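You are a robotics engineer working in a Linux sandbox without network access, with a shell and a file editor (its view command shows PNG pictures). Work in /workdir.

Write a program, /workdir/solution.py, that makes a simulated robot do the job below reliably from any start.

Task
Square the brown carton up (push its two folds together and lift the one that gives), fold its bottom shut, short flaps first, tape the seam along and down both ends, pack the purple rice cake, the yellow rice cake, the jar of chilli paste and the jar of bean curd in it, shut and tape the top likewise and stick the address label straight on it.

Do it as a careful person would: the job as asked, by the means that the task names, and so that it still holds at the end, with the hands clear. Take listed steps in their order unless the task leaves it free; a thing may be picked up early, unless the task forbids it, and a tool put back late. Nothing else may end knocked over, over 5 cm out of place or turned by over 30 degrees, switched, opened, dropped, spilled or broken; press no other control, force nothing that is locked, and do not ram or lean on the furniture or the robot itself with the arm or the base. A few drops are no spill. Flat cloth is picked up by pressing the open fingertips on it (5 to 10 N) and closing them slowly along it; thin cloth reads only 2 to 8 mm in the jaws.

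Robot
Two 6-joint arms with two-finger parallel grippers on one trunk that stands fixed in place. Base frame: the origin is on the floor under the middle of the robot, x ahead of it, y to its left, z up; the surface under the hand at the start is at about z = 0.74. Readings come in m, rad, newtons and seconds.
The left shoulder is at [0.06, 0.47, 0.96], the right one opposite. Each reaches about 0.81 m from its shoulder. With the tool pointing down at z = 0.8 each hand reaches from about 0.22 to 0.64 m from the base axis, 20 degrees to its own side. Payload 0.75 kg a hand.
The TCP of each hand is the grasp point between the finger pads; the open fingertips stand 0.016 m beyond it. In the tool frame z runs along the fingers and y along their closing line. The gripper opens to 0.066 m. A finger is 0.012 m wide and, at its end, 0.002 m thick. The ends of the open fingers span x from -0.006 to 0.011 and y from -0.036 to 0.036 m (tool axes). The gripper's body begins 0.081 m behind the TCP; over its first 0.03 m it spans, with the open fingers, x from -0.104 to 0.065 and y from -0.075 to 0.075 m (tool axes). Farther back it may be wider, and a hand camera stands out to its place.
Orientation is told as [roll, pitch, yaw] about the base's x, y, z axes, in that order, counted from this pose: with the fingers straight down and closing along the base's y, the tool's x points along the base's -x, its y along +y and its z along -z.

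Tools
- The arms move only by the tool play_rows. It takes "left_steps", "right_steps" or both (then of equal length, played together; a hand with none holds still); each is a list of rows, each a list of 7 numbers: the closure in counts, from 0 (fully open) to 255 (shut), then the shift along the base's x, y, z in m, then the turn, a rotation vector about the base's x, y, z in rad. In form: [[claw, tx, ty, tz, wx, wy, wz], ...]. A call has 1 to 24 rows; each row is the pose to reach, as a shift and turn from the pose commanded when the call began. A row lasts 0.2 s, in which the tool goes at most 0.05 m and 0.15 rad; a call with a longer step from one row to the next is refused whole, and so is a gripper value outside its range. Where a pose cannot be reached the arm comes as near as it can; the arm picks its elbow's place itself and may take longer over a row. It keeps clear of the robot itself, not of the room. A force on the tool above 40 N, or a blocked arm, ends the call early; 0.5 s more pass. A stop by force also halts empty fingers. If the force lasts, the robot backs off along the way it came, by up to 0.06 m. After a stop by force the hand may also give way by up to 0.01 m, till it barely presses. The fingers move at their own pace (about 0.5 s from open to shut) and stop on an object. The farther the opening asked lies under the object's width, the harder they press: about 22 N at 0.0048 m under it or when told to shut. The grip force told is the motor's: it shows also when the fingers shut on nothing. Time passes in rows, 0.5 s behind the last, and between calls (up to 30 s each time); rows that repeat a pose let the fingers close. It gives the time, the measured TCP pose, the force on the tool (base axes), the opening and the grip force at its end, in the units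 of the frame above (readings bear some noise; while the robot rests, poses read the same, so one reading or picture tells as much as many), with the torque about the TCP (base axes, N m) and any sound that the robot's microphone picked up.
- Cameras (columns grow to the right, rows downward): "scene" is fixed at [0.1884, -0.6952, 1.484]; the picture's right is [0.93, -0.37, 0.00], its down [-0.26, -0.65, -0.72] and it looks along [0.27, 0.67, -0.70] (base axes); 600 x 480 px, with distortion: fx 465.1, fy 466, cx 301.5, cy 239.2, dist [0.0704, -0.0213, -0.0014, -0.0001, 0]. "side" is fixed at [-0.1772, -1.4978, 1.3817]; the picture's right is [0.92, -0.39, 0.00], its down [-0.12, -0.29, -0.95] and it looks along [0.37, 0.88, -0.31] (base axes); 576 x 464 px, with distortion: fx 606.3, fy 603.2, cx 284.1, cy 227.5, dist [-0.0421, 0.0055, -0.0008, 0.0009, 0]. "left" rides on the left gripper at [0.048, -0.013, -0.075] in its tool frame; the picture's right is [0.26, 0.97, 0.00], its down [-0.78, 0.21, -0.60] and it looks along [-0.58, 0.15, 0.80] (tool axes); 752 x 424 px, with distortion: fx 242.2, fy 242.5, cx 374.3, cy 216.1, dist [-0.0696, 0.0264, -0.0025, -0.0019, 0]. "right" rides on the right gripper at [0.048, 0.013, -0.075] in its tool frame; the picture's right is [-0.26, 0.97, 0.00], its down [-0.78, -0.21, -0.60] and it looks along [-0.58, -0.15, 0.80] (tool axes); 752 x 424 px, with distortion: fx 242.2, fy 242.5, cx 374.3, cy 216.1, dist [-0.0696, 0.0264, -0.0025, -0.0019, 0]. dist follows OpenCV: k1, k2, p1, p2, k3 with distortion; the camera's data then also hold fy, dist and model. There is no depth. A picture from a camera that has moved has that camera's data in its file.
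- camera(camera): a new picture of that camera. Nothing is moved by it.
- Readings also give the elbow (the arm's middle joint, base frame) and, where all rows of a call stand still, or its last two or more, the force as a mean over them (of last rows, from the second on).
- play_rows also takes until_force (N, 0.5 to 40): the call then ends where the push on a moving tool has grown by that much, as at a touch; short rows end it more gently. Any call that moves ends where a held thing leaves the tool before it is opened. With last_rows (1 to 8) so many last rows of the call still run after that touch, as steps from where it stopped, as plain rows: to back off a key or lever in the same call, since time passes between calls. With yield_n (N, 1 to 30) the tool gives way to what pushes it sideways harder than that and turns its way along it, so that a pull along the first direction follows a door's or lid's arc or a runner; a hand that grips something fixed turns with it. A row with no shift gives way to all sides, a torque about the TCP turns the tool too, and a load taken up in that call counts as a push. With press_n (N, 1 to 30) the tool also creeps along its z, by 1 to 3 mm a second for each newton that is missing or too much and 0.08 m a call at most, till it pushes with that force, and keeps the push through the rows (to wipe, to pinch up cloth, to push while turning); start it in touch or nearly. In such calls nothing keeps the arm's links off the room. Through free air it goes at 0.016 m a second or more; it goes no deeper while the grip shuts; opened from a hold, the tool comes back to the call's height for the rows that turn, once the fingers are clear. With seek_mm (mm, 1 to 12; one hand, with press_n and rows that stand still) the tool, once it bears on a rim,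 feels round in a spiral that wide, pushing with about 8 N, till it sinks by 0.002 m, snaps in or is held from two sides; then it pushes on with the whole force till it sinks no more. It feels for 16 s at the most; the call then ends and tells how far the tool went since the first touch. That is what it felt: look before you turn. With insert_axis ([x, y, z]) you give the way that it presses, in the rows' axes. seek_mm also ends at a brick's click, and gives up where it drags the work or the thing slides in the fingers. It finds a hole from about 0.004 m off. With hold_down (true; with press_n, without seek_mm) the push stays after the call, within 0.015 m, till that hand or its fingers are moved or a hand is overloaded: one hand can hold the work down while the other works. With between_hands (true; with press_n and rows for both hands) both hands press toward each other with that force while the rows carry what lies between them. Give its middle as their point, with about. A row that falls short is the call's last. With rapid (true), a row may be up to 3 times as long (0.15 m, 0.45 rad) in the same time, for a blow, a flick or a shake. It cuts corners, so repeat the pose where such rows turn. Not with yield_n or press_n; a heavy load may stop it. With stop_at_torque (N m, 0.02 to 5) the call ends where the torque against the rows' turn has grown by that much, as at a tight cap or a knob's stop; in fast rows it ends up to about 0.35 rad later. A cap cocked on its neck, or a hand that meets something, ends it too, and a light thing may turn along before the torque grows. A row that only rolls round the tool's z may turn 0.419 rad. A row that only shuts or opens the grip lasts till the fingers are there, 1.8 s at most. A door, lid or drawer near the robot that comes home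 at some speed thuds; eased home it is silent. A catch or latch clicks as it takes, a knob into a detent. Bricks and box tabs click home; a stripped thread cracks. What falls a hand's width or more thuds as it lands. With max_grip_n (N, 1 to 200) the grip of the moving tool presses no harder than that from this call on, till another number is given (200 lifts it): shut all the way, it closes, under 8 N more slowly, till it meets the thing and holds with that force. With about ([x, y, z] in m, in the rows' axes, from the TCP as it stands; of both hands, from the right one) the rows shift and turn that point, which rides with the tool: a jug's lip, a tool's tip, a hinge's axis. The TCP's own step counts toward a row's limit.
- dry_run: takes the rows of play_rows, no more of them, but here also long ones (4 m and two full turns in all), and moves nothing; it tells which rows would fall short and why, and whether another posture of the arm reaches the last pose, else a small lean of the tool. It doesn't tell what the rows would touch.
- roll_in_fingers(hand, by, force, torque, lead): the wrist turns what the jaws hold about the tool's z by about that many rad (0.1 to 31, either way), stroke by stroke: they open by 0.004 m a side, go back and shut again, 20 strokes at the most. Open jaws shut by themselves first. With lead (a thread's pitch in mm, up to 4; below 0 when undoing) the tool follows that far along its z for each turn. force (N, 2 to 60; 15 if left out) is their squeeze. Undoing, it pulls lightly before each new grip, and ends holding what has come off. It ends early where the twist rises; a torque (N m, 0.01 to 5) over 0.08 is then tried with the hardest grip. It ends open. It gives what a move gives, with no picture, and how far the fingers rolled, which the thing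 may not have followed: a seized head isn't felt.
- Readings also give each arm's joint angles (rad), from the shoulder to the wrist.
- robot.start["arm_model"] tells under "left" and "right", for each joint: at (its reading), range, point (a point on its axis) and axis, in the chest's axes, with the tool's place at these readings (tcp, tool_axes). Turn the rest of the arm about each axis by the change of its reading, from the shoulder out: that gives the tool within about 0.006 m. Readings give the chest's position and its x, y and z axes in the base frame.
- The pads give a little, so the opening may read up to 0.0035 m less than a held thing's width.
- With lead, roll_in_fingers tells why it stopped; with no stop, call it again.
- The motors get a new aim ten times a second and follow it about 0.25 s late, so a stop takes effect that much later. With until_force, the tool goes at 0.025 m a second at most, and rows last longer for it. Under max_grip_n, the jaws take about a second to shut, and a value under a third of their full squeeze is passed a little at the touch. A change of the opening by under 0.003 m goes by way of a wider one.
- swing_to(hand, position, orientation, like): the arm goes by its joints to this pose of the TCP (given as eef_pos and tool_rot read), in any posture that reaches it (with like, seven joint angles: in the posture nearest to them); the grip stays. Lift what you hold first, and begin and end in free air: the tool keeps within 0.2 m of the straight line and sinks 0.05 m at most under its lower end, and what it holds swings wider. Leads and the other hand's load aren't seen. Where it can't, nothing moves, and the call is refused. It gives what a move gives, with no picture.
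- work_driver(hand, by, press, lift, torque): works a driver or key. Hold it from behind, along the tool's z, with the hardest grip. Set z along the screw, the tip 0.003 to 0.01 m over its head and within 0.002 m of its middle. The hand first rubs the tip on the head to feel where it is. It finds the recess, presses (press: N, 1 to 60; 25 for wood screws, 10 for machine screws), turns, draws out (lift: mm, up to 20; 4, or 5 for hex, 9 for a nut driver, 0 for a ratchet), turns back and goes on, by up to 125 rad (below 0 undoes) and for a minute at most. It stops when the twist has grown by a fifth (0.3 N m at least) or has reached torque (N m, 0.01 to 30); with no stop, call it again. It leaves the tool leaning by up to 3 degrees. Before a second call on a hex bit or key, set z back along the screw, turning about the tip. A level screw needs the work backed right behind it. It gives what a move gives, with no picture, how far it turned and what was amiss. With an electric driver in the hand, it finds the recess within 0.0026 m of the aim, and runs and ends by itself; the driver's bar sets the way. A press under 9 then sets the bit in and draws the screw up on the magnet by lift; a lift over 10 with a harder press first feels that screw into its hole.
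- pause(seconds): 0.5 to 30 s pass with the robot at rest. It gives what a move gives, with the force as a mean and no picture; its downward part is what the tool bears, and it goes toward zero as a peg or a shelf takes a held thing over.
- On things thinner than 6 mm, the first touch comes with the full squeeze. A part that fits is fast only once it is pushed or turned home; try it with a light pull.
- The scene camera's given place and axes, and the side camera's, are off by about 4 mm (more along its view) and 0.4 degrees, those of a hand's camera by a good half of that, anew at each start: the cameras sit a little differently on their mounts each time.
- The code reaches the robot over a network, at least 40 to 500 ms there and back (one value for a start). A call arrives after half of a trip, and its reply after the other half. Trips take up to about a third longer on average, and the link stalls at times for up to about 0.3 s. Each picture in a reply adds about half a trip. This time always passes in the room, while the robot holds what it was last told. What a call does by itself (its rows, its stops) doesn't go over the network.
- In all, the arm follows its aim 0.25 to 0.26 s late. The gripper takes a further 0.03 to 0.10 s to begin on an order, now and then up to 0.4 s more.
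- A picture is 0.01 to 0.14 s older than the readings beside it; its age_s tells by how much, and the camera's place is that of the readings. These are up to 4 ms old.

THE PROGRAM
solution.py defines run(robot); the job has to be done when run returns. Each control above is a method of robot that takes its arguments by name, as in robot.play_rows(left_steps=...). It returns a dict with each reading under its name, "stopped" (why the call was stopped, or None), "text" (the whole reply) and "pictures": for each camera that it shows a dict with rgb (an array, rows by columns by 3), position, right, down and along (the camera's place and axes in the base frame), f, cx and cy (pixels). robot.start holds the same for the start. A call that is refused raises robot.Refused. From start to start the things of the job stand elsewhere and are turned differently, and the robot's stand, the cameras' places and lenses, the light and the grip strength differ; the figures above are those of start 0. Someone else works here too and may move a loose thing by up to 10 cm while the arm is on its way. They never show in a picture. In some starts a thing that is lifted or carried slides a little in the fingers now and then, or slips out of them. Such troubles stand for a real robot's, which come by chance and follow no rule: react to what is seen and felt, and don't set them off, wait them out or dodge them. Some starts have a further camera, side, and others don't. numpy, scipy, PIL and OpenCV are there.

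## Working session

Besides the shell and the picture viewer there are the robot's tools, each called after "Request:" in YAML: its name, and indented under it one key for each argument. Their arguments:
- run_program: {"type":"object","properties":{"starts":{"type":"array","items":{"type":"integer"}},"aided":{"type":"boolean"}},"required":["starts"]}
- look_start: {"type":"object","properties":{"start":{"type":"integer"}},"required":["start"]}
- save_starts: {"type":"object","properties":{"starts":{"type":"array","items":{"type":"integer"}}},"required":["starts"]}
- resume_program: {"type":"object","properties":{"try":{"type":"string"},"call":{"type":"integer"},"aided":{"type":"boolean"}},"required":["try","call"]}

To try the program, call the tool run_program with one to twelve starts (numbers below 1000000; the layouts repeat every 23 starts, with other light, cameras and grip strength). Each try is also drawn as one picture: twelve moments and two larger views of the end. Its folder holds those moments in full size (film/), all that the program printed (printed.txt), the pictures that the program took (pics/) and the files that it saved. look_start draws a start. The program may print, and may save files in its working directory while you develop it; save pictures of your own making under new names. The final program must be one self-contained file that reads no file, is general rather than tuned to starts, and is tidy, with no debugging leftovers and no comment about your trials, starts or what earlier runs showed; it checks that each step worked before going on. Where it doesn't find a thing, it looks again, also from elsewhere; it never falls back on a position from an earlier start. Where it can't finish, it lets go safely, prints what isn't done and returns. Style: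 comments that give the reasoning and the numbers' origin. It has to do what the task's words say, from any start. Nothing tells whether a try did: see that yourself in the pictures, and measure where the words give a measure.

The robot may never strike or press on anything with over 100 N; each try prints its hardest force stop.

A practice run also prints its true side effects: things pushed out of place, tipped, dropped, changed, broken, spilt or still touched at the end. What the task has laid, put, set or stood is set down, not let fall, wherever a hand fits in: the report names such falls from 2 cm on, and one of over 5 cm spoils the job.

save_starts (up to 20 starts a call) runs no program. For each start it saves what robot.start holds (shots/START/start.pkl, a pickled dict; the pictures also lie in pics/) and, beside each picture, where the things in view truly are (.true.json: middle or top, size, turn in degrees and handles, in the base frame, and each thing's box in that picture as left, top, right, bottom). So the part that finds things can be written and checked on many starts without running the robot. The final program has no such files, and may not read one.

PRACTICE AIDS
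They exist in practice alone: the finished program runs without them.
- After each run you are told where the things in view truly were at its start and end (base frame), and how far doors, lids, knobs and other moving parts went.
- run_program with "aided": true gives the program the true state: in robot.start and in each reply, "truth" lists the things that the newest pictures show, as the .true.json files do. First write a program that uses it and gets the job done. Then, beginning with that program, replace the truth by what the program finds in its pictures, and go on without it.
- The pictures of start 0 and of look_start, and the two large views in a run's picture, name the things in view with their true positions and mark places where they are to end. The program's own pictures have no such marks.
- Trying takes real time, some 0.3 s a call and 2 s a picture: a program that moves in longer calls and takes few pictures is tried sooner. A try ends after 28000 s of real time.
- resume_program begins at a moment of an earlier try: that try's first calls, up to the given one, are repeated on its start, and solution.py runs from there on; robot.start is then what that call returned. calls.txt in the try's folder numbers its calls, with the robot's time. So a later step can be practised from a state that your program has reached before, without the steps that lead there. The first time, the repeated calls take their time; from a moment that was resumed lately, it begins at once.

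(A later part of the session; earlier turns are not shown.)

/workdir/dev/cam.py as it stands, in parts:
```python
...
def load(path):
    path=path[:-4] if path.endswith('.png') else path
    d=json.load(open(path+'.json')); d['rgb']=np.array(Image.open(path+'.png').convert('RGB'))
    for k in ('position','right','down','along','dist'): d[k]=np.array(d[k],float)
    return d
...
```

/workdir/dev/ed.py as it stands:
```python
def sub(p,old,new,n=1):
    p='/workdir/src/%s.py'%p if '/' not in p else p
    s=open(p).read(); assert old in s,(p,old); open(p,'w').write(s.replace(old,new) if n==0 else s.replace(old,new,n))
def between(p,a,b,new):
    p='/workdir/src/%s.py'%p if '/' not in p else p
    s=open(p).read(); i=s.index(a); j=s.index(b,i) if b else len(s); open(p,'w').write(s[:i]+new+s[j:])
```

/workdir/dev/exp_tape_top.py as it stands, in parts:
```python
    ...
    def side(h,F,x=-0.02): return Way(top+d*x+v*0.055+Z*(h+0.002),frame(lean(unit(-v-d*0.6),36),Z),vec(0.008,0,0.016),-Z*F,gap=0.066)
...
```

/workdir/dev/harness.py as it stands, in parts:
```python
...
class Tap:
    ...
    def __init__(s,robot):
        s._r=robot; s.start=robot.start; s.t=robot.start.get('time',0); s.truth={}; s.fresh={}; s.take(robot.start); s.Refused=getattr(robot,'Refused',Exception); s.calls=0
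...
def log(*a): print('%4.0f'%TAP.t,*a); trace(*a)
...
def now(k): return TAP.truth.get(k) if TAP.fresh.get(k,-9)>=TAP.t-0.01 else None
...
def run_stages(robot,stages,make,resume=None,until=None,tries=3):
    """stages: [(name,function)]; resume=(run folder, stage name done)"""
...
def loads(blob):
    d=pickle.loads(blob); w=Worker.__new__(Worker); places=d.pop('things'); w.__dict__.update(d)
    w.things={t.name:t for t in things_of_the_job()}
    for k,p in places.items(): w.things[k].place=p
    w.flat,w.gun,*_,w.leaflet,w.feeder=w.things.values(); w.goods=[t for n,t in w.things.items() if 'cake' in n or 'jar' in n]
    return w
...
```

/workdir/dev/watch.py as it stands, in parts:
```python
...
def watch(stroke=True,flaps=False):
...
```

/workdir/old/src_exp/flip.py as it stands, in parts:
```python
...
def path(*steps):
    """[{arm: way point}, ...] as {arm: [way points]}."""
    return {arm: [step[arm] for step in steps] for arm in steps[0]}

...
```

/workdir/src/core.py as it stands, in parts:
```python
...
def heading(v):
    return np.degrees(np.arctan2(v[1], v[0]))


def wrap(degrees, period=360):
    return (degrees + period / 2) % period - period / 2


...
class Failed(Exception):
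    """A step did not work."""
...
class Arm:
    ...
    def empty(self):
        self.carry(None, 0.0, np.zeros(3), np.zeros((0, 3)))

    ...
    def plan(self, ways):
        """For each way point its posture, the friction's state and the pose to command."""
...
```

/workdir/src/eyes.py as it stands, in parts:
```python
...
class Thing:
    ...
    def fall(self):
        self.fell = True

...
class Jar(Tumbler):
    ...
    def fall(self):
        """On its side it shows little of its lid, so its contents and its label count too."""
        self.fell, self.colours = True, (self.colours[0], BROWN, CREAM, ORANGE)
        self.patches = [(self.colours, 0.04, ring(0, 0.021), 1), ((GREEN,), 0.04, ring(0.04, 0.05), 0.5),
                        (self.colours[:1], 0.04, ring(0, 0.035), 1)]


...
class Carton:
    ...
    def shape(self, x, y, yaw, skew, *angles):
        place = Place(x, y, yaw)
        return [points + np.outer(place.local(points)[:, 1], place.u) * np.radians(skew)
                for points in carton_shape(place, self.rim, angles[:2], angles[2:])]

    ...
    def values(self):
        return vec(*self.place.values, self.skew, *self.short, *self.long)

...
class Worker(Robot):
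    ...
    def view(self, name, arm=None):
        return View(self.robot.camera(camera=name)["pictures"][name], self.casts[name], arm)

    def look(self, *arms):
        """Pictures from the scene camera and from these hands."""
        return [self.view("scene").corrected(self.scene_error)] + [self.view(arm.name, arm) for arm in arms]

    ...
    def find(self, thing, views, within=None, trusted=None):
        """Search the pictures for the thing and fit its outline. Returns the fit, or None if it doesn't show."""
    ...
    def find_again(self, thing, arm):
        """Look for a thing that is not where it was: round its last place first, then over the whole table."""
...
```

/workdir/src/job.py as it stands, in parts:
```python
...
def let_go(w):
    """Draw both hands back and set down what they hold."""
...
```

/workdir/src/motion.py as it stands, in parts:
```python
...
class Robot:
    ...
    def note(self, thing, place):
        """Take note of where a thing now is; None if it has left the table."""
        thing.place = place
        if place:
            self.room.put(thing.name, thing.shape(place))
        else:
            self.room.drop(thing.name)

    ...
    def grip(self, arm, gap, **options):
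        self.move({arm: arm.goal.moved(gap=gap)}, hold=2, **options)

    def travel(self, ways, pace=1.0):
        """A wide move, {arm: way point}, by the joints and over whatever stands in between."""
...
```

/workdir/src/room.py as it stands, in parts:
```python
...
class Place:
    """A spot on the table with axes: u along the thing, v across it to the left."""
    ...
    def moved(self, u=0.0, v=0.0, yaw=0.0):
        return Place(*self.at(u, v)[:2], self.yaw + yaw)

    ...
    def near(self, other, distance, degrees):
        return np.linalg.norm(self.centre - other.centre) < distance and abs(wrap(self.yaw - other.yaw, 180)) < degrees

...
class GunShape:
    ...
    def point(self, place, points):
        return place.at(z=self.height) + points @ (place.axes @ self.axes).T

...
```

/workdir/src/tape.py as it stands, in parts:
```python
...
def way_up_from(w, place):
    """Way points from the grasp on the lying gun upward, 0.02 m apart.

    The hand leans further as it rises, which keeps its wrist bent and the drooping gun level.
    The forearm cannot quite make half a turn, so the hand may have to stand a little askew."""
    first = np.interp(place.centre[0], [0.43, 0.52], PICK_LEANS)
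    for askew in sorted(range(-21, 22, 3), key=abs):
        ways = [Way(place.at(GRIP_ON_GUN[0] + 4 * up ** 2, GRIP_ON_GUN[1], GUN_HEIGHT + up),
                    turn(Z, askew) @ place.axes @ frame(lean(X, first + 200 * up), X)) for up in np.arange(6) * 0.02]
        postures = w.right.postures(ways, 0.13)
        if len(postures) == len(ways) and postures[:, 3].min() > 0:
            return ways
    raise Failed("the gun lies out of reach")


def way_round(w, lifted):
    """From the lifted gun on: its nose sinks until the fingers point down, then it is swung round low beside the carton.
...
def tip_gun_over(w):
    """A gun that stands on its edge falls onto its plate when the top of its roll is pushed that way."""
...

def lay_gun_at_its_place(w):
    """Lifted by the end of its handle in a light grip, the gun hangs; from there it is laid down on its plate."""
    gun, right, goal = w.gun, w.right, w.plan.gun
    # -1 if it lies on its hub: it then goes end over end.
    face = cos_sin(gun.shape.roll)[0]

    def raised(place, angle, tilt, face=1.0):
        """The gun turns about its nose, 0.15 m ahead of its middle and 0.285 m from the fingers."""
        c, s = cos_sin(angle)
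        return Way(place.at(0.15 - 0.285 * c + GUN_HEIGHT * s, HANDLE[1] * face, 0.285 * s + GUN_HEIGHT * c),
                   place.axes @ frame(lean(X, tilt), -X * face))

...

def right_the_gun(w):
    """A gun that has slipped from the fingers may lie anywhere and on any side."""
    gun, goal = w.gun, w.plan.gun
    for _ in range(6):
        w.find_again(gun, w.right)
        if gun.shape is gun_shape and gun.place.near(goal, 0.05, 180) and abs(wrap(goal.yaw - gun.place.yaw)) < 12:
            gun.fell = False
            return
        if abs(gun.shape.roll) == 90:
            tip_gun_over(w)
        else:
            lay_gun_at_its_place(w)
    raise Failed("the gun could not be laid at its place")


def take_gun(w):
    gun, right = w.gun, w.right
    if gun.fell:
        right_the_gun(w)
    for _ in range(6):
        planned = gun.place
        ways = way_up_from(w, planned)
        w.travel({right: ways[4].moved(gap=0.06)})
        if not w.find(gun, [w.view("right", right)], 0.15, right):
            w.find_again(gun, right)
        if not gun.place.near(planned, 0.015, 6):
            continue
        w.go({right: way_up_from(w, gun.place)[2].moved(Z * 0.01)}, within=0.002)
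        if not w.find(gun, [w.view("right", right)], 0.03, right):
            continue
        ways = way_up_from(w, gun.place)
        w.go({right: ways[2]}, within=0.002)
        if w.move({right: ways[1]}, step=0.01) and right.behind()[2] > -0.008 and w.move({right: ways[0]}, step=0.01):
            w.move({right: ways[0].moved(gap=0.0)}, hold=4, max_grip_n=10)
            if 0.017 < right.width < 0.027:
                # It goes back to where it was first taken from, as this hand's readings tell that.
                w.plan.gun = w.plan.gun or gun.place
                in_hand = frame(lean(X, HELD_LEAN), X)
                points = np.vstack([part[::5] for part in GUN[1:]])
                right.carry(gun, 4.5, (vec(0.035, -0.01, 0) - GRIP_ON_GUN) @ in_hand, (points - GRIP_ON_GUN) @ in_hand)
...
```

```bash
cd /workdir; cut -c1-200 runs/093_start57/trace.txt; grep "find tape gun" runs/091_start57/trace.txt | cut -c1-150
```

```text
1032 goal [ 0.504 -0.343  1.434]
1111 #514 stand_back:302 l p407.2,-21.0,845.8 e-3,-7,11 F1,-1,-2 w67 | r p415.7,-20.0,830.2 e5,-6,-4 F2,3,2 w66
1111 carton [ 0.405 -0.006] [-28.  -0.  90.  90.  52.  54.] 594/0.86 true u3 v-13 yaw1 tilt90 btf=53 bw=91 fbf=90 ftf=52 lbf=90 ltf=88 lw=89 rtf=88 rw=89
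1111 carton [ 0.405 -0.006] [-28.  -0.  90.  90.  52.  54.] 607/0.87 true u3 v-13 yaw1 tilt90 btf=53 bw=91 fbf=90 ftf=52 lbf=90 ltf=88 lw=89 rtf=88 rw=89
1118 #518 find_again:295 r p554.7,-245.3,737.5 e5,-5,-3 F-3,-2,-1 w66
1118 find tape gun [  0.55  -0.39 156.1 ] err -4,12,-4 173/0.82
1125 #521 lay_gun_at_its_place:75 r p667.8,-461.9,868.4 e6,-4,-1 F1,0,2 w60
1125 find tape gun [  0.54  -0.4  158.52] err -6,-3,-1 151/1.00
1130 #523 lay_gun_at_its_place:79 r p664.9,-469.3,817.0 e2,-2,-2 F0,1,1 w60
1131 #524 lay_gun_at_its_place:79 r p663.1,-469.8,812.0 e0,-2,-7 F6,0,-2 w60
1132 #525 lay_gun_at_its_place:79 r p665.3,-468.9,816.7 e2,-1,-2 F8,-1,-2 w60
1133 #526 lay_gun_at_its_place:79 r p663.2,-467.5,819.9 e0,0,1 F-2,0,0 w60
1135 #527 lay_gun_at_its_place:80 r p669.6,-465.6,775.8 e7,2,7 F-5,0,1 w60
1138 #528 lay_gun_at_its_place:81 r p670.3,-465.2,775.0 e7,2,6 F-4,-1,1 w22
1146 #530 lay_gun_at_its_place:85 r p370.5,-354.4,1052.6 e0,-2,-2 F0,0,-6 w22 g12
1149 #531 lay_gun_at_its_place:89 r p641.9,-360.9,1050.5 e3,-4,-4 F-5,-1,-6 w22 g12
1157 #533 lay_gun_at_its_place:90 r p373.5,-365.2,768.6 e4,-1,0 F-4,-2,4 w22 g10
1158 #534 lay_gun_at_its_place:94 r p373.2,-365.5,767.3 e4,-2,-2 F-1,0,0 w60
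1160 #535 lay_gun_at_its_place:95 r p373.4,-365.7,848.1 e4,-2,-1 F0,-1,-1 w60
1162 #536 find_again:295 r p508.1,-348.3,736.8 e4,-5,-3 F0,0,-1 w66
1162 find tape gun [ 0.51 -0.35 -1.44] err 3,5,-0 268/0.89
1162 (way_up_from:22) the gun lies out of reach
1162 FAILED in tape2  tape:359 tape:119 tape:22
1162  l p410.8,-22.3,854.5 e0,-8,20 F0,0,0 w67 | r p508.1,-348.3,736.8 e4,-5,-3 F0,0,-1 w66
1162 btf=53 bw=91 fbf=90 ftf=52 lbf=90 ltf=88 lw=89 rtf=88 rw=89
   6 find tape gun [ 0.51 -0.34  0.39] err 7,7,-1 558/0.89
  18 find tape gun [ 0.5  -0.34  0.42] err 3,9,-1 738/0.87
 496 find tape gun [ 0.5  -0.35  0.52] err -1,13,3 109/0.81
 501 find tape gun [ 0.5  -0.34  1.43] err -1,17,3 81/0.96
1050 find tape gun [ 0.5  -0.33 23.97] err -4,16,3 108/0.84
1053 find tape gun [ 0.5  -0.33 24.13] err -2,19,3 102/0.78
1059 find tape gun [ 0.5  -0.33 24.25] err -2,18,3 109/0.95
1119 find tape gun NOT FOUND [  0.55   -0.399 160.   ]
1124 find tape gun [  0.54  -0.39 135.67] err -9,13,-24 128/0.54
1133 find tape gun NOT FOUND [  0.55   -0.399 160.   ]
1153 find tape gun NOT FOUND [ 0.498 -0.379  0.   ]
1157 find tape gun NOT FOUND [ 0.498 -0.379  0.   ]
1162 find tape gun [  0.5   -0.37 -17.84]  119/0.54
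1170 find tape gun NOT FOUND [ 0.498 -0.379  0.   ]
1190 find tape gun NOT FOUND [ 0.508 -0.387 -1.   ]
1194 find tape gun NOT FOUND [ 0.508 -0.387 -1.   ]
1199 find tape gun NOT FOUND None
1204 find tape gun NOT FOUND None
1223 find tape gun NOT FOUND [ 0.508 -0.387 -1.   ]
1226 find tape gun NOT FOUND [ 0.508 -0.387 -1.   ]
1231 find tape gun NOT FOUND None
1236 find tape gun NOT FOUND None
```

View /workdir/runs/093_start57/film.png

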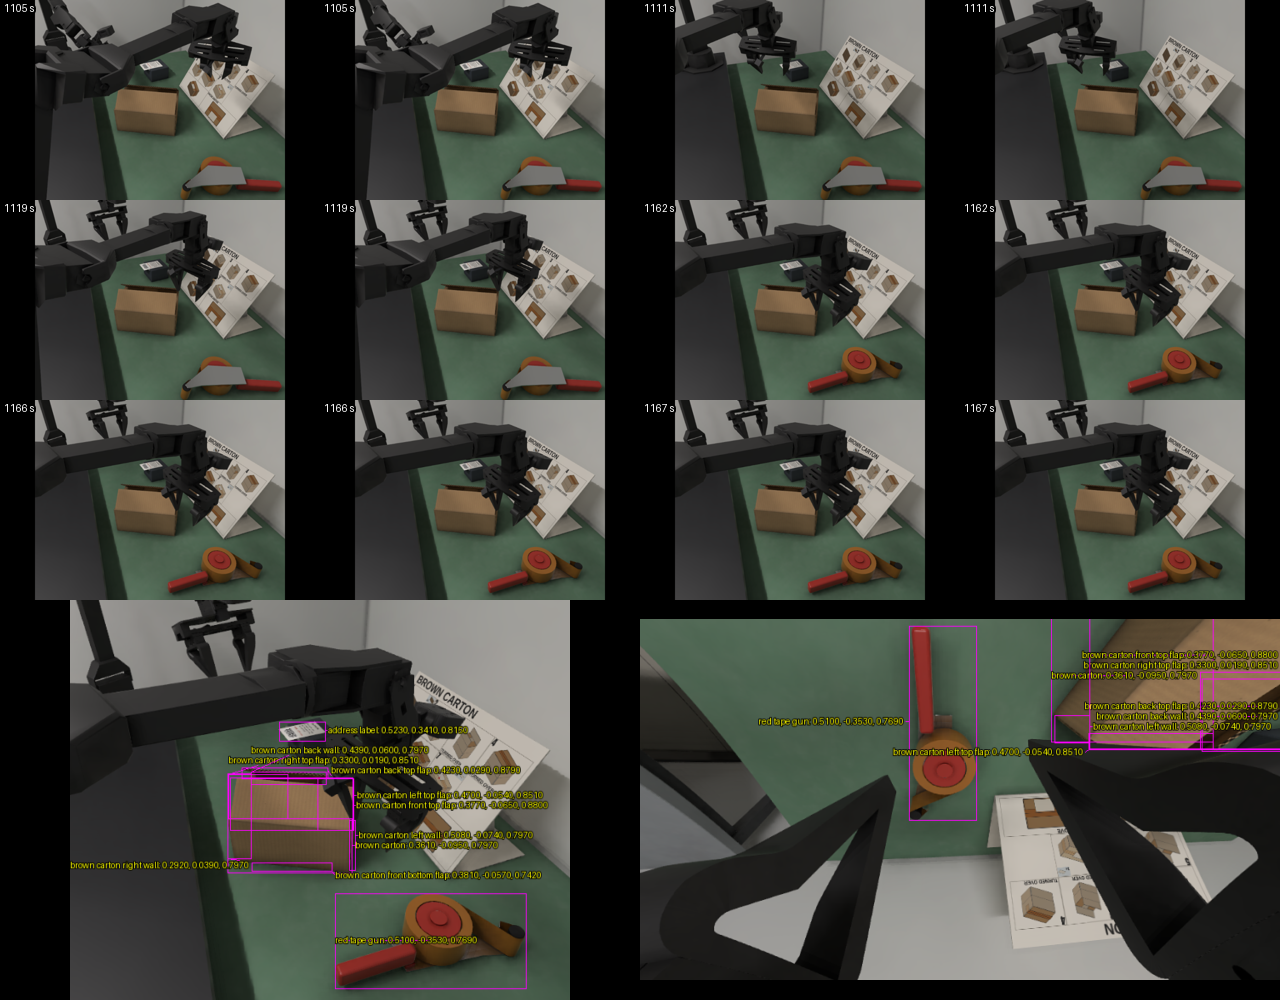

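```bash
cd /workdir && cat > dev/t_gunreach.py <<'E'
import sys,pickle; sys.path[:0]=['/workdir/dev','/workdir/src']
import harness
from tape import *
w=harness.loads(pickle.load(open('/workdir/runs/091_start57/marks.pkl','rb'))['top'][1])
def ok(p):
    try: ws=way_up_from(w,p); return heading(-ws[0].R[:,1]*1)-p.yaw+90
    except Failed: return None
for y in (-0.25,-0.3,-0.35,-0.4,-0.45,-0.5,-0.55,-0.6):
    row=''
    for x in (0.36,0.4,0.43,0.47,0.51,0.55,0.59,0.63,0.67):
        good=[a for a in range(-60,91,3) if ok(Place(x,y,a)) is not None]
        row+='%10s'%('%d..%d'%(good[0],good[-1]) if good else '-')
    print(y,row)
import glob,json
for k in range(23):
    L=pickle.load(open('/workdir/dev/layout_%d.pkl'%k,'rb'))
    print(k,type(L), L if k==0 else '') if k==0 else None
E
python3 dev/t_gunreach.py 2>&1 | cut -c1-600; sed -n 1,25p dev/dry.py | cut -c1-220
```

```text
-0.25     21..90    18..90    15..90    12..90    12..90     9..90    12..90    12..90    12..90
-0.3     15..90    12..90     9..90     6..90     6..90     3..90     0..90     9..90     9..90
-0.35      9..90     6..90     3..90     0..90     0..90    -3..90    -3..90     3..90     3..87
-0.4      0..90    -3..90    -3..90    -6..90    -6..90    -6..90    -9..90    -3..90     0..87
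-0.45     -9..90   -12..90   -12..90   -12..90   -12..90   -12..90   -15..90    -9..90    -6..84
-0.5    -18..90   -18..90   -18..90   -18..90   -18..90   -18..90   -18..90   -15..90   -12..78
-0.55    -30..90   -27..90   -27..90   -27..90   -24..90   -24..90   -24..90   -18..84   -15..72
-0.6    -36..90   -36..90   -33..90   -33..90   -30..90   -30..90   -30..87   -21..75   -21..66
0 <class 'dict'> {'flat carton': array([  0.426,  -0.186, -90.   ]), 'tape gun': array([ 0.45 , -0.472,  8.176]), 'purple rice cake': array([  0.363,   0.127, -13.   ]), 'yellow rice cake': array([0.367, 0.222, 8.   ]), 'jar of chilli paste': array([ 0.335,  0.339, 25.   ]), 'jar of bean curd': array([  0.529,   0.121, 184.   ]), 'leaflet': array([ 0.714, -0.164,  8.   ]), 'label feeder': array([ 0.617,  0.247, 22.   ]), 'table': array([[ 1.   , -0.   , -0.946],
       [-1.   , -0.012,  0.265],
       [ 0.829, -0.559, -1.135],
       [-0.   , -1.   , -0.8  ],
       [-1.   ,  0.   ,  0.266],
       [-0.011,  1.   , -0.509],
       [-0.707,  0.707, -0.165],
       [ 0.   ,  1.   , -0.516],
       [ 0.091,  0.996, -0.596],
       [-0.707, -0.707, -0.358],
       [-0.998, -0.056,  0.245],
       [-0.994,  0.11 ,  0.216],
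       [-1.   ,  0.015,  0.263]])}
#!/usr/bin/env python3
"""kinematic dry run of all stages on the layouts: reach and clearance from everything but the carton"""
import sys,os,pickle,traceback,collections; sys.path[:0]=['/workdir/dev','/workdir/src']
from stages import *
import harness, square, tape, vis, t_survey
from truth import things
def layout(s):
    f='/workdir/dev/layout_%d.pkl'%s
    if os.path.exists(f): return pickle.load(open(f,'rb'))
    V=vis.start_views(s); T=things(s); views=[V[k] for k in ('scene','left','right')]; P={}; others=[]
    for th in things_of_the_job():
        t=t_survey.true_place(T,th.name)
        if t is None:
            p=th.search(views,flat_shape(Place(*P['flat carton']))+others if th.name=='leaflet' else [])
            t=None if p is None else th.fit(views,p).values if th.colours else p.values
        P[th.name]=t
        if t is not None: others+=th.shape(Place(*t))
    green=blobs(grow(np.any([v.sample(v.shows(GREEN),GRID,False) for v in views],axis=0),-2),1000)
    P['table']=ConvexHull(GRID[np.any(green,axis=0)][:,:2]).equations
    pickle.dump(P,open(f,'wb')); return P
class Fake:
    def __init__(s,n): s.start=pickle.load(open('/workdir/shots/%d/start.pkl'%n,'rb')); s.t=0
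    def play_rows(s,**k): s.t+=0.8+0.2*len(k.get('left_steps') or k.get('right_steps')); return dict(stopped=None,text='')
    def pause(s,seconds): s.t+=seconds
JOLT=float(os.environ.get('JOLT',0)); RNG=np.random.default_rng()
```

```bash
cd /workdir && python3 - <<'E'
import sys; sys.path.insert(0,'dev')
from ed import *
sub('tape','''    """Way points from the grasp on the lying gun upward, 0.02 m apart.
''','''    """Way points from the grasp on the lying gun upward, 0.02 m apart; none if it cannot be taken from there.
''')
sub('tape',"sorted(range(-21, 22, 3), key=abs)","sorted(range(-24, 25, 3), key=abs)")
sub('tape','''            return ways
    raise Failed("the gun lies out of reach")


def way_round''','''            return ways
    return []


def way_round''')
sub('tape','''def lay_gun_at_its_place(w):
    """Lifted by the end of its handle in a light grip, the gun hangs; from there it is laid down on its plate."""
    gun, right, goal = w.gun, w.right, w.plan.gun
''','''def lay_gun_at(w, goal):
    """Lifted by the end of its handle in a light grip, the gun hangs; from there it is laid down on its plate."""
    gun, right = w.gun, w.right
''')
between('tape','def right_the_gun(w):','        ways = way_up_from(w, gun.place)\n        w.go({right: ways[2]}, within=0.002)','''def right_the_gun(w):
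    """A gun that has slipped from the fingers or been moved may lie anywhere and on any side.

    It goes to its place, turned if need be so that it can be taken from there with 12 degrees to spare."""
    gun, place = w.gun, w.plan.gun or w.gun.place
    goal = next((place.moved(yaw=yaw) for yaw in range(0, 61, 4) if way_up_from(w, place.moved(yaw=yaw - 12))), place)
    for _ in range(6):
        w.find_again(gun, w.right)
        if gun.shape is gun_shape and gun.place.near(goal, 0.05, 180) and abs(wrap(goal.yaw - gun.place.yaw)) < 15 and way_up_from(w, gun.place):
            gun.fell = False
            return
        if abs(gun.shape.roll) == 90:
            tip_gun_over(w)
        else:
            lay_gun_at(w, goal)
    raise Failed("the gun could not be laid at its place")


def take_gun(w):
    gun, right = w.gun, w.right
    for _ in range(6):
        if gun.fell or not way_up_from(w, gun.place):
            right_the_gun(w)
        planned = gun.place
        w.travel({right: way_up_from(w, planned)[4].moved(gap=0.06)})
        if not w.find(gun, [w.view("right", right)], 0.15, right):
            w.find_again(gun, right)
        ways = way_up_from(w, gun.place)
        if not (ways and gun.place.near(planned, 0.015, 6)):
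            continue
        w.go({right: ways[2].moved(Z * 0.01)}, within=0.002)
        ways = w.find(gun, [w.view("right", right)], 0.03, right) and way_up_from(w, gun.place)
        if not ways:
            continue
''')
E
sed -n '/^def take_gun/,/^def put_gun_back/p' src/tape.py; cat dev/ed.py | head -30; grep -n "way_up_from" src/*.py | grep -v tape.py
cat > /tmp/a.py <<'E'
import sys,pickle; sys.path[:0]=['/workdir/dev','/workdir/src']
import harness
from tape import *
w=harness.loads(pickle.load(open('/workdir/runs/091_start57/marks.pkl','rb'))['top'][1])
for k in range(23):
    p=Place(*pickle.load(open('/workdir/dev/layout_%d.pkl'%k,'rb'))['tape gun']); print(k,p.values.round(2),next(a for a in range(0,90) if not way_up_from(w,p.moved(yaw=-a))),end=' | ')
E
python3 /tmp/a.py; grep -E "take_gun:9[0-9] " runs/091_start57/trace.txt | head -8
```

```text
def take_gun(w):
    gun, right = w.gun, w.right
    for _ in range(6):
        if gun.fell or not way_up_from(w, gun.place):
            right_the_gun(w)
        planned = gun.place
        w.travel({right: way_up_from(w, planned)[4].moved(gap=0.06)})
        if not w.find(gun, [w.view("right", right)], 0.15, right):
            w.find_again(gun, right)
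        ways = way_up_from(w, gun.place)
        if not (ways and gun.place.near(planned, 0.015, 6)):
            continue
        w.go({right: ways[2].moved(Z * 0.01)}, within=0.002)
        ways = w.find(gun, [w.view("right", right)], 0.03, right) and way_up_from(w, gun.place)
        if not ways:
            continue
        ways = way_up_from(w, gun.place)
        w.go({right: ways[2]}, within=0.002)
        if w.move({right: ways[1]}, step=0.01) and right.behind()[2] > -0.008 and w.move({right: ways[0]}, step=0.01):
            w.move({right: ways[0].moved(gap=0.0)}, hold=4, max_grip_n=10)
            if 0.017 < right.width < 0.027:
                # It goes back to where it was first taken from, as this hand's readings tell that.
                w.plan.gun = w.plan.gun or gun.place
                in_hand = frame(lean(X, HELD_LEAN), X)
                points = np.vstack([part[::5] for part in GUN[1:]])
                right.carry(gun, 4.5, (vec(0.035, -0.01, 0) - GRIP_ON_GUN) @ in_hand, (points - GRIP_ON_GUN) @ in_hand)
                w.room.drop(gun.name)
                w.go({right: ways[1:4]}, step=0.012)
                w.grip(right, 0.0, max_grip_n=200)
                w.go({right: ways[4:]}, step=0.015)
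                w.go({right: way_round(w, ways[-1])}, swing=0.13)
                return
            w.grip(right, 0.06)
        w.go({right: ways[2:]})
    raise Failed("the gun could not be gripped")


def put_gun_back(w):
def sub(p,old,new,n=1):
    p='/workdir/src/%s.py'%p if '/' not in p else p
    s=open(p).read(); assert old in s,(p,old); open(p,'w').write(s.replace(old,new) if n==0 else s.replace(old,new,n))
def between(p,a,b,new):
    p='/workdir/src/%s.py'%p if '/' not in p else p
    s=open(p).read(); i=s.index(a); j=s.index(b,i) if b else len(s); open(p,'w').write(s[:i]+new+s[j:])
0 [ 0.45 -0.47  8.18] 28 | 1 [ 0.43 -0.43 11.16] 23 | 2 [ 0.47 -0.49 -4.  ] 17 | 3 [ 0.47 -0.43  9.9 ] 24 | 4 [ 0.43 -0.41 26.19] 37 | 5 [ 0.57 -0.5  24.21] 47 | 6 [ 0.52 -0.5   4.34] 27 | 7 [ 0.45 -0.51 28.14] 53 | 8 [ 0.47 -0.51 24.51] 50 | 9 [ 0.43 -0.47  4.87] 24 | 10 [ 0.44 -0.48 20.57] 42 | 11 [ 0.49 -0.35  1.43] 6 | 12 [ 0.47 -0.5  18.38] 42 | 13 [ 0.44 -0.4  23.77] 32 | 14 [ 0.52 -0.51  1.36] 26 | 15 [ 0.48 -0.44 -7.02] 8 | 16 [ 0.42 -0.43  9.95] 22 | 17 [ 0.42 -0.39  4.95] 12 | 18 [ 0.47 -0.5  31.8 ] 55 | 19 [ 0.43 -0.46  9.15] 27 | 20 [ 0.51 -0.4  18.76] 29 | 21 [ 0.48 -0.48 31.16] 51 | 22 [ 0.44 -0.49 20.31] 43 |  514 #261 take_gun:95 r p468.1,-361.0,828.9 e-1,0,0 F2,1,-7 w22
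 515 #262 take_gun:96 r p467.9,-361.4,829.1 e-1,0,0 F1,0,-6 w22
 517 #263 take_gun:97 r p495.2,-358.9,869.9 e1,2,1 F0,1,-7 w22
 526 #265 take_gun:98 r p419.2,-441.4,1000.6 e-1,-1,1 F-1,0,-4 w22
1074 #534 take_gun:95 r p477.3,-358.0,828.9 e0,-1,0 F2,0,-6 w22
1075 #535 take_gun:96 r p476.6,-358.4,829.0 e-1,-1,0 F2,0,-6 w22
1077 #536 take_gun:97 r p503.3,-349.4,870.2 e2,-2,1 F0,0,-6 w22
1087 #538 take_gun:98 r p418.6,-440.0,999.4 e-1,0,-1 F-1,0,-5 w22
```

```bash
cd /workdir && python3 - <<'E'
import sys; sys.path.insert(0,'dev')
from ed import *
sub('tape','''            continue
        ways = way_up_from(w, gun.place)
        w.go({right: ways[2]}, within=0.002)''','''            continue
        w.go({right: ways[2]}, within=0.002)''')
sub('tape','''    goal = next((place.moved(yaw=yaw) for''','''    goal = w.plan.gun = next((place.moved(yaw=yaw) for''')
E
cat > solution.py <<'F'
import sys; sys.path.insert(0,'/workdir/dev')
from watch import *
import harness, job
def run(robot):
    watch()
    def prepare(w):
        for a in w.arms:
            t=a.twist; a.__init__(a.name,robot.start); a.twist=t; a.gap=min(a.width,FULL_OPENING)
        w.note(w.gun,Place(0.55,-0.24,w.gun.place.yaw)); w.gun.fall(); log('goal',w.plan.gun.values)
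    def dropper(k):
        def stage(w):
            take_gun(w); log('taken',k)
            r=w.right; ways=way_round(w,way_up_from(w,w.plan.gun)[-1])
            if k==1: w.go({r:ways[-2:1:-1]},swing=0.13)
            if k==2: w.go({r:ways[-2:0:-1]},swing=0.13)
            try: w.grip(r,0.066)
            except Failed: pass
            if r.held: w.note(w.gun,Place(*r.point(r.load[1])[:2],w.gun.place.yaw)); w.gun.fall(); r.empty()
            job.let_go(w); w.look(r); log('dropped',now('red tape gun') and (now('red tape gun')['centre'],now('red tape gun')['yaw'],now('red tape gun')['tilt']))
        return stage
    run_stages(robot,[('top',None)]+[('drop%d'%k,dropper(k)) for k in range(3)]+[('right',right_the_gun)],Worker,resume=('runs/091_start57','top',prepare),tries=2)
F
```

```text
(no output)
```

Request:
resume_program:
  try: "runs/091_start57"
  call: 552
  aided: true

```text
start 57: the program ran to its end; ended at 1371 s after 127 calls; force stops 0; side effects: none; picture: runs/094_start57/film.png
truly, at the start (base frame, m): brown carton middle [0.354, -0.01, 0.742], turned -72.0 degrees; purple rice cake middle [0.327, 0.215, 0.758], turned 73.0 degrees; brown carton inside top [0.307, -0.025, 0.828], turned -72.0 degrees; yellow rice cake middle [0.289, 0.351, 0.758], turned 104.0 degrees; jar of chilli paste middle [0.463, 0.211, 0.769], turned 165.0 degrees; jar of bean curd middle [0.542, 0.175, 0.769], turned 178.0 degrees; address label middle [0.523, 0.341, 0.815], turned -84.0 degrees; brown carton left wall middle [0.344, 0.023, 0.749], turned to 2.0 degrees (shut 90.0, open 0.0); brown carton left bottom flap middle [0.253, -0.005, 0.749], turned to 0.0 degrees (shut 90.0, open 0.0); brown carton front bottom flap middle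 [0.26, -0.04, 0.742], turned to 0.0 degrees (shut 90.0, open 0.0); brown carton back wall middle [0.406, -0.172, 0.752], turned to 178.0 degrees (shut 90.0, open 0.0); brown carton left top flap middle [0.434, 0.052, 0.749], turned to 0.0 degrees (shut 90.0, open 0.0); brown carton front top flap middle [0.449, 0.02, 0.742], turned to 0.0 degrees (shut 90.0, open 0.0); brown carton back bottom flap middle [0.312, -0.202, 0.752], turned to 0.0 degrees (shut 90.0, open 0.0); brown carton back top flap middle [0.5, -0.142, 0.752], turned to 0.0 degrees (shut 90.0, open 0.0); brown carton right wall middle [0.417, -0.206, 0.745], turned to 2.0 degrees (shut 90.0, open 0.0)
truly, at the end (base frame, m): brown carton middle [0.361, -0.095, 0.797], turned 153.0 degrees; address label middle [0.523, 0.341, 0.815], turned -84.0 degrees; brown carton front top flap middle [0.377, -0.065, 0.88], turned to 51.6 degrees (shut 90.0, open 0.0); brown carton right top flap middle [0.33, 0.019, 0.851], turned to 88.0 degrees (shut 90.0, open 0.0); brown carton right wall middle [0.292, 0.039, 0.797], turned to 89.3 degrees (shut 90.0, open 0.0); brown carton back top flap middle [0.423, 0.029, 0.879], turned to 53.3 degrees (shut 90.0, open 0.0); brown carton left top flap middle [0.47, -0.054, 0.851], turned to 87.9 degrees (shut 90.0, open 0.0); brown carton front bottom flap middle [0.381, -0.057, 0.742], turned to 90.0 degrees (shut 90.0, open 0.0); brown carton back wall middle [0.439, 0.06, 0.797], turned to 90.7 degrees (shut 90.0, open 0.0); brown carton left wall middle [0.508, -0.074, 0.797], turned to 89.3 degrees (shut 90.0, open 0.0)
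truly, parts that move: brown carton left wall turns from 90 (shut) to 0 (open) degrees: 2 at the start, 2 to 89.3 on the way, 89.3 at the end; brown carton left bottom flap turns from 90 (shut) to 0 (open) degrees: 0 at the start, 0 to 89.7 on the way, 89.7 at the end; brown carton front bottom flap turns from 90 (shut) to 0 (open) degrees: 0 at the start, 0 to 90 on the way, 90 at the end; brown carton back wall turns from 90 (shut) to 0 (open) degrees: 178 at the start, 90.7 to 178 on the way, 90.7 at the end; brown carton left top flap turns from 90 (shut) to 0 (open) degrees: 0 at the start, 0 to 87.9 on the way, 87.9 at the end; brown carton front top flap turns from 90 (shut) to 0 (open) degrees: 0 at the start, 0 to 51.6 on the way, 51.6 at the end; brown carton back bottom flap turns from 90 (shut) to 0 (open) degrees: 0 at the start, 0 to 90 on the way, 90 at the end; brown carton back top flap turns from 90 (shut) to 0 (open) degrees: 0 at the start, 0 to 53.3 on the way, 53.3 at the end
1032 goal [ 0.504 -0.343  1.434]
1110 find tape gun [  0.55  -0.39 156.02] err -4,11,-4 175/0.82
1170 find tape gun [ 0.51 -0.34 11.39] err 0,17,4 82/0.99
1188 ! take_gun:142 stopped in row 6 (right hand): the held thing left the tool; the commanded pose is now the measured one
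1188 (take_gun:142) the right hand lost what it held
1188 FAILED in drop0  tape:142
1190 ! let_go:14 stopped in row 1 (right hand): the held thing left the tool; the commanded pose is now the measured one
1216 find tape gun [ 0.52 -0.36 25.64] err -1,17,4 103/0.85
1220 find tape gun [ 0.52 -0.36 26.29] err -3,17,4 128/0.93
1244 taken 0
1254 dropped ([0.525, -0.441, 0.789], -176.0, 90)
drop0@583 1256 find tape gun [  0.53  -0.43 181.36] err 3,15,-3 118/0.78
1295 find tape gun NOT FOUND [  0.602  -0.259 120.   ]
1314 find tape gun NOT FOUND [ 0.647 -0.238 89.   ]
1320 find tape gun NOT FOUND [ 0.647 -0.238 89.   ]
1327 find tape gun NOT FOUND [ 0.647 -0.238 89.   ]
1333 find tape gun NOT FOUND None
1333 (find_again:298) the tape gun is nowhere to be seen
1333 FAILED in drop1  tape:120 tape:105 eyes:298
1347 find tape gun NOT FOUND [ 0.647 -0.238 89.   ]
1354 find tape gun NOT FOUND [ 0.647 -0.238 89.   ]
1360 find tape gun NOT FOUND [ 0.647 -0.238 89.   ]
1366 find tape gun NOT FOUND None
1366 (find_again:298) the tape gun is nowhere to be seen
1366 FAILED in drop1  tape:120 tape:105 eyes:298
```

```bash
cd /workdir; awk '$1>=1160 && $1<=1320' runs/094_start57/trace.txt | cut -c1-170; python3 dev/show.py 094_57
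```

```text
1164 #536 take_gun:122 r p496.2,-368.5,844.5 e2,-2,-4 F1,0,0 w60
1164 find tape gun [ 0.51 -0.34 10.17] err -3,11,3 70/0.77
1168 #538 take_gun:128 r p471.2,-369.2,815.5 e1,-2,-3 F0,0,1 w60
1169 #539 take_gun:128 r p468.7,-368.5,816.0 e-2,-1,-3 F2,0,-2 w60
1170 #540 take_gun:128 r p471.1,-367.6,818.6 e0,0,0 F1,0,-1 w60
1170 find tape gun [ 0.51 -0.34 11.39] err 0,17,4 82/0.99
1173 #542 take_gun:132 r p477.0,-360.8,809.8 e3,1,1 F-1,-1,2 w60
1175 #543 take_gun:132 r p473.0,-360.2,807.4 e-1,1,-2 F2,1,-2 w60
1176 #544 take_gun:132 r p473.9,-361.3,811.2 e0,0,2 F1,1,-2 w60
1177 #545 take_gun:132 r p473.8,-362.6,809.2 e0,-1,0 F1,0,1 w60
1178 #546 take_gun:133 r p470.6,-363.4,790.1 e2,-1,1 F-1,-1,1 w60
1180 #547 take_gun:133 r p468.4,-361.8,770.2 e1,1,1 F-2,-1,2 w60
1184 #548 take_gun:134 r p468.3,-361.3,769.2 e1,2,0 F-2,0,1 w24
1188 ! take_gun:142 stopped in row 6 (right hand): the held thing left the tool; the commanded pose is now the measured one
1188 (take_gun:142) the right hand lost what it held
1188 #549 take_gun:142 r p484.9,-358.2,837.5 e0,0,0 F0,0,0 w0
1188 FAILED in drop0  tape:142
1188  l p294.6,38.7,988.1 e0,0,0 F-1,0,0 w67 | r p484.9,-358.2,837.5 e0,0,0 F0,0,0 w0
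1188 btf=53 bw=91 fbf=90 ftf=52 lbf=90 ltf=88 lw=89 rtf=88 rw=89
1190 ! let_go:14 stopped in row 1 (right hand): the held thing left the tool; the commanded pose is now the measured one
1190 #553 let_go:14 l p294.5,38.7,988.2 e0,0,0 F0,0,0 w67
1192 #554 let_go:14 l p266.7,53.4,1094.1 e2,-3,10 F0,-1,-2 w67
1194 #555 let_go:14 r p484.5,-360.0,836.7 e0,-2,-1 F2,-1,-2 w30
1196 #556 let_go:14 r p445.9,-370.7,931.7 e0,2,6 F0,0,-1 w30
1204 #558 find_again:295 r p561.6,-322.0,744.3 e0,0,4 F-2,0,-2 w66
1204 #559 find_again:295 r p562.0,-323.8,734.6 e0,-2,-5 F4,1,1 w66
1204 find tape gun [ 0.53 -0.37 21.71] err 3,9,-0 226/0.88
1216 #563 take_gun:122 r p509.0,-393.0,849.3 e-3,2,0 F0,-1,1 w60
1216 find tape gun [ 0.52 -0.36 25.64] err -1,17,4 103/0.85
1219 #565 take_gun:128 r p487.8,-393.9,819.4 e-4,2,0 F-1,1,1 w60
1220 #566 take_gun:128 r p492.1,-395.8,819.4 e0,0,0 F-2,0,1 w60
1220 find tape gun [ 0.52 -0.36 26.29] err -3,17,4 128/0.93
1223 #568 take_gun:132 r p491.9,-398.0,809.2 e1,-1,0 F-1,1,1 w60
1224 #569 take_gun:133 r p487.5,-402.1,787.4 e1,-3,-2 F-2,0,2 w60
1226 #570 take_gun:133 r p486.5,-403.3,766.9 e1,-3,-2 F-2,0,2 w60
1231 #571 take_gun:134 r p487.4,-402.0,766.7 e2,-2,-2 F-1,-1,2 w22
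1233 #572 take_gun:142 r p497.7,-394.4,826.8 e0,-1,-2 F3,0,-7 w22 g9
1234 #573 take_gun:143 r p497.8,-395.0,827.9 e0,-1,-1 F2,0,-6 w22 g29
1236 #574 take_gun:144 r p522.4,-385.1,868.1 e1,-3,-1 F0,-1,-6 w22 g29
1244 #576 take_gun:145 r p422.5,-391.1,960.4 e3,-1,0 F-3,0,-6 w22 g29
1244 taken 0
1246 #577 stage:16 r p423.2,-390.8,960.8 e3,-1,1 F0,0,0 w66 g0
1247 #578 let_go:14 l p265.3,51.2,1110.9 e0,-2,10 F0,1,-1 w67
1250 #579 let_go:14 l p236.4,70.4,1205.6 e1,-2,9 F0,2,-1 w67
1251 #580 let_go:14 r p425.2,-391.8,960.7 e2,-1,0 F-2,0,0 w66
1254 #581 let_go:14 r p424.2,-391.6,1068.7 e1,-1,-2 F0,0,-1 w66
1254 dropped ([0.525, -0.441, 0.789], -176.0, 90)
1254 done drop0
1256 #584 find_again:295 r p380.2,-417.5,742.3 e1,-2,2 F1,1,1 w66
1256 find tape gun [  0.53  -0.43 181.36] err 3,15,-3 118/0.78
1263 #587 tip_gun_over:52 r p492.2,-486.6,885.1 e-1,0,0 F-2,0,0 w0
1268 #588 tip_gun_over:53 r p488.7,-382.1,884.3 e-2,0,0 F0,0,-1 w0
1269 #589 find_again:295 r p527.6,-426.0,741.0 e0,0,1 F1,0,0 w66
1269 find tape gun [  0.53  -0.36 162.29] err 1,11,0 244/0.93
1276 #592 tip_gun_over:52 r p476.7,-400.7,883.9 e-1,1,-1 F0,0,0 w0
1280 #593 tip_gun_over:53 r p508.7,-302.4,884.7 e-1,-1,0 F0,-1,-1 w0
1282 #594 find_again:295 r p528.5,-357.2,738.5 e-2,-2,-1 F3,0,1 w66
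1282 find tape gun [  0.56  -0.29 141.21] err -1,12,-1 280/0.95
1288 #597 tip_gun_over:52 r p487.2,-315.2,885.3 e-3,1,1 F0,1,1 w0
1293 #598 tip_gun_over:53 r p554.9,-235.2,883.0 e-1,-1,-2 F0,-1,-2 w0
1295 #599 find_again:295 r p555.4,-293.4,739.4 e-1,-1,-1 F3,1,1 w66
1295 find tape gun NOT FOUND [  0.602  -0.259 120.   ]
1300 #602 find_again:295 r p401.7,-300.4,741.7 e2,0,2 F2,1,1 w66
1300 find tape gun [  0.6   -0.25 117.11] err 2,8,-3 191/0.87
1307 #605 tip_gun_over:52 r p532.4,-243.5,885.8 e-2,2,1 F-4,0,-1 w0
1312 #606 tip_gun_over:53 r p626.4,-197.6,883.4 e-1,0,-1 F0,0,-1 w0
1314 #607 find_again:295 r p606.0,-253.4,741.4 e2,-3,1 F1,-1,-2 w66
1314 find tape gun NOT FOUND [ 0.647 -0.238 89.   ]
1320 #610 find_again:295 r p401.3,-302.2,740.7 e1,-2,1 F2,0,2 w66
1320 find tape gun NOT FOUND [ 0.647 -0.238 89.   ]
611s 612r 614r 629s 630r 633r 637r 646s 647l 648r 656s 657r 660r 663r 678s 679r 681s 682r 686s 687r 691s 692r 696s 697r 699s 700r 704s 705r 707s 708r 710s 711r 713s 714r 715s 716l 717r 723s 724r 726s 727r 729s 730r 732s 733r 734s 735l 736r
```

View /workdir/runs/094_start57/film.png

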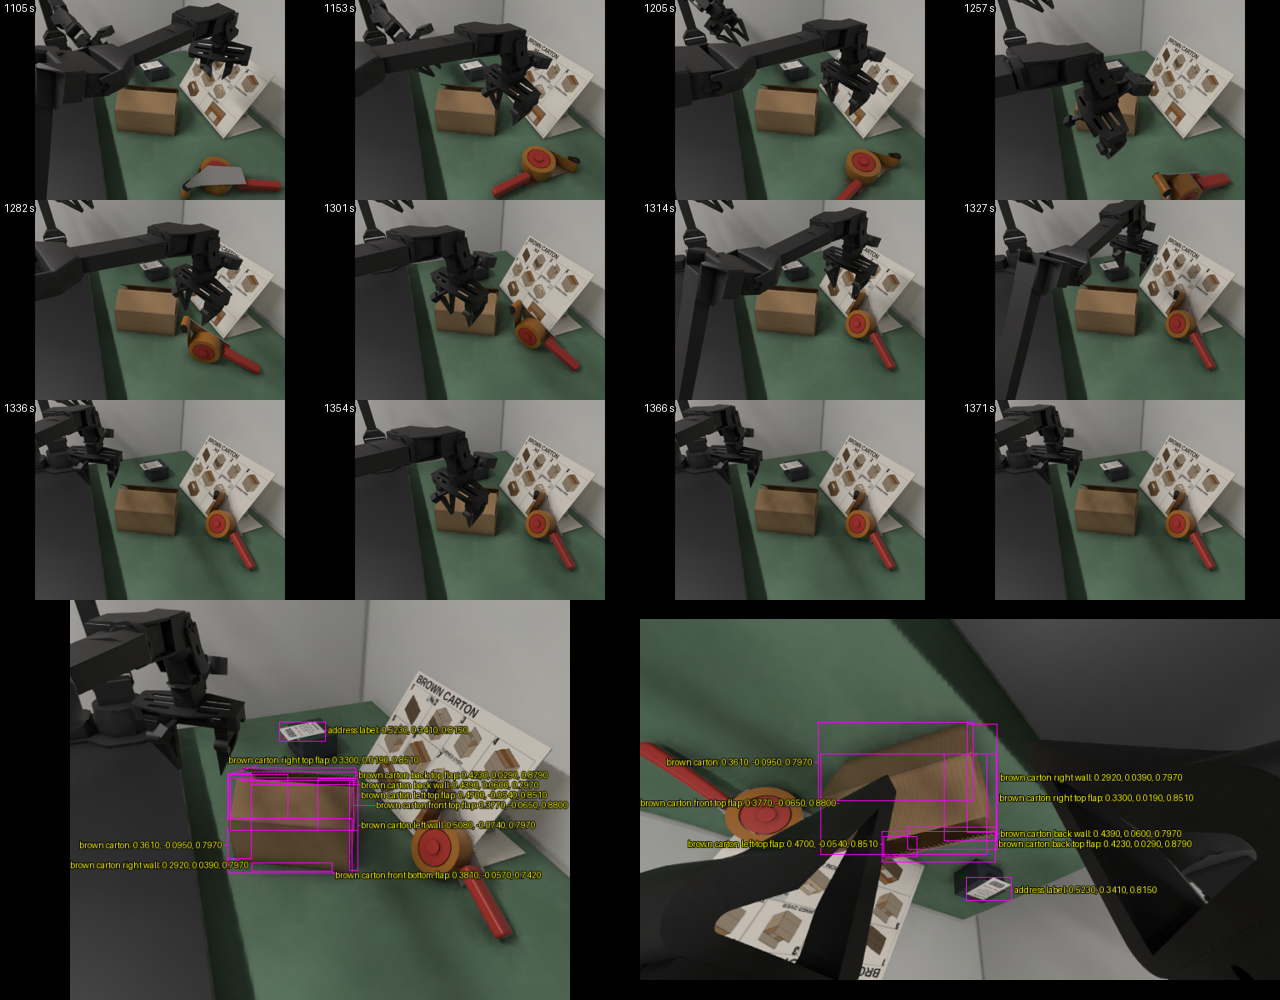

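```bash
cd /workdir && sed -n '/^GUN_HEIGHT\|^ROLL\|^HANDLE\|^# .*gun/,/^def cake_shape/p' src/room.py | head -70; sed -n '/^def lean/,/^class Place/p' src/core.py | head -50; grep -n "JOINT_LOW\b.*=\|JOINT_HIGH.*=" src/core.py; python3 dev/show.py 094_57 679 681 682 -c 3 -s 0.7
```

```text
# The gun's frame: x from the handle to the roller, y toward the blade, z up as it lies; the origin is
# in the middle of its outline, GUN_HEIGHT over the table.
GUN_HEIGHT = 0.029
HANDLE, ROLL, ROLLER, ROLLER_RADIUS = vec(-0.087, -0.0175, 0), vec(0.036, 0.0075, 0), vec(0.1415, -0.0505, 0), 0.012


class Place:
    """A spot on the table with axes: u along the thing, v across it to the left."""

    def __init__(self, x, y, yaw):
        self.values, self.yaw = vec(x, y, yaw), yaw
        self.centre, self.axes = vec(x, y, TABLE), turn(Z, yaw)
        self.u, self.v = self.axes.T[:2]

    def at(self, u=0.0, v=0.0, z=0.0):
        return self.centre + self.axes @ vec(u, v, z)

    def local(self, points):
        return (points - self.centre) @ self.axes

    def moved(self, u=0.0, v=0.0, yaw=0.0):
        return Place(*self.at(u, v)[:2], self.yaw + yaw)

    def toward(self, other, t):
        return Place(*self.values + (other.values - self.values) * t)

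    def near(self, other, distance, degrees):
        return np.linalg.norm(self.centre - other.centre) < distance and abs(wrap(self.yaw - other.yaw, 180)) < degrees

    def box(self, size, u=0.0, v=0.0, z=0.0):
        """A box that stands at the height z."""
        return box(self.at(u, v, z + size[2] / 2), self.axes, size)


def flat_shape(place):
    return [place.box(FLAT, z=0.004)]


def tube_shape(place, angle):
    """The carton on its side, its walls raised to the angle; the place is the middle of the lower wall."""
    c, s = cos_sin(angle)
    return [vec(*[place.at(u + top * c, v, top * s + z) for u in (-LENGTH / 2 - 0.002, LENGTH / 2 + 0.002)
                  for v in (-FLAT[1] / 2, FLAT[1] / 2) for top, z in ((0, 0), (WIDTH, BOARD))])]


def carton_shape(place, rim, short=(), long=()):
    """The carton with the angles of its upper flaps (0 up, 90 shut), first the one at -u or -v."""
    parts = [place.box((LENGTH + BOARD, WIDTH + BOARD, rim))]
    for inward, half, size, hinge, angles in ((place.u, LENGTH / 2, WIDTH - 0.006, rim - 0.004, short),
                                              (place.v, WIDTH / 2, LENGTH - 0.002, rim, long)):
        for inward, angle in zip((inward, -inward), angles):
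            along = -lean(-inward, angle)
            parts.append(box(place.at(z=hinge) - inward * half + along * FLAP / 2, frame(along, inward), (BOARD, size, FLAP)))
    return parts


def on_end_shape(place):
    """The carton on one of its ends, with its open top toward +u."""
    return [place.box((UPSIDE_DOWN, WIDTH + BOARD, LENGTH + BOARD))]


def jar_shape(place):
    return [drum(place.centre, place.axes, ((0, 0.022), (0.005, JAR_RADIUS), (0.04, JAR_RADIUS), (JAR_HEIGHT, 0.025)))]


def lying_jar_shape(place):
    """A jar on its side, with its axis along u."""
    return [drum(place.at(z=JAR_RADIUS), np.roll(place.axes, -1, axis=1), [(end * JAR_HEIGHT / 2, JAR_RADIUS - 0.001) for end in (-1, 1)])]


def lean(toward, degrees):
    """The direction that is tilted from straight down toward a level direction."""
    c, s = cos_sin(degrees)
    return toward * s - Z * c


class Failed(Exception):
    """A step did not work."""


class Slipped(Failed):
    """What a hand held has left it."""


# ---------------------------------------------------------------- the arms

# Link lengths and joint ranges as robot.start["arm_model"] gives them, without its idle third joint.
UPPER_ARM, FOREARM, HAND = vec(0.05955, 0, 0.3), 0.3, 0.1998
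JOINT_LOW = vec(-3.054, -1.815, 0.035, -3.054, -1.833, -3.054)
JOINT_HIGH = vec(3.054, 1.222, 3.107, 3.054, 2.199, 3.054)
# Each joint is a spring (N m/rad) with a dead band from friction (rad), and sags under the weight
# (N) of the hand, the forearm and the upper arm: fitted to the joint readings under known loads.
STIFFNESS = vec(78, 265, 227, 55, 95, 20)
DEAD_BAND = vec(0.0038, 0.0105, 0.0095, 0.0035, 0.0033, 0.005)
LINK_WEIGHTS = vec(2.2, 8.0, 13.0)
REACH = 0.592                           # from the shoulder to the wrist, with the elbow still bent
LOWEST_ELBOW = vec(0.301, 0.054)        # out and up from the shoulder, with its pitch just short of the stop
FINGERTIP = vec(0, 0, 0.016)            # tool frame
TOE, HEEL = FINGERTIP - X * 0.006, FINGERTIP + X * 0.006        # its two corners
FULL_OPENING = 0.066


class Way:
    """Where a hand is to be: the tool point `point` at `at`, pushing with the force `push`."""

    def __init__(self, at, R, point=(0, 0, 0), push=(0, 0, 0), gap=None):
        self.R, self.point, self.push, self.gap = R, vec(*point), vec(*push), gap
        self.p = at - R @ self.point

    @property
    def at(self):
        return self.p + self.R @ self.point

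    def moved(self, by=0, push=None, gap=None):
        return Way(self.at + by, self.R, self.point, self.push if push is None else push, gap)

    def toward(self, other, t):
        """The way point at the fraction t; the tool turns about the other's tool point."""
        start = self.p + self.R @ other.point
        return Way(start + (other.at - start) * t, slerp(self.R, other.R, t), other.point,
78:JOINT_LOW = vec(-3.054, -1.815, 0.035, -3.054, -1.833, -3.054)
79:JOINT_HIGH = vec(3.054, 1.222, 3.107, 3.054, 2.199, 3.054)
(336, 1578, 3)
```

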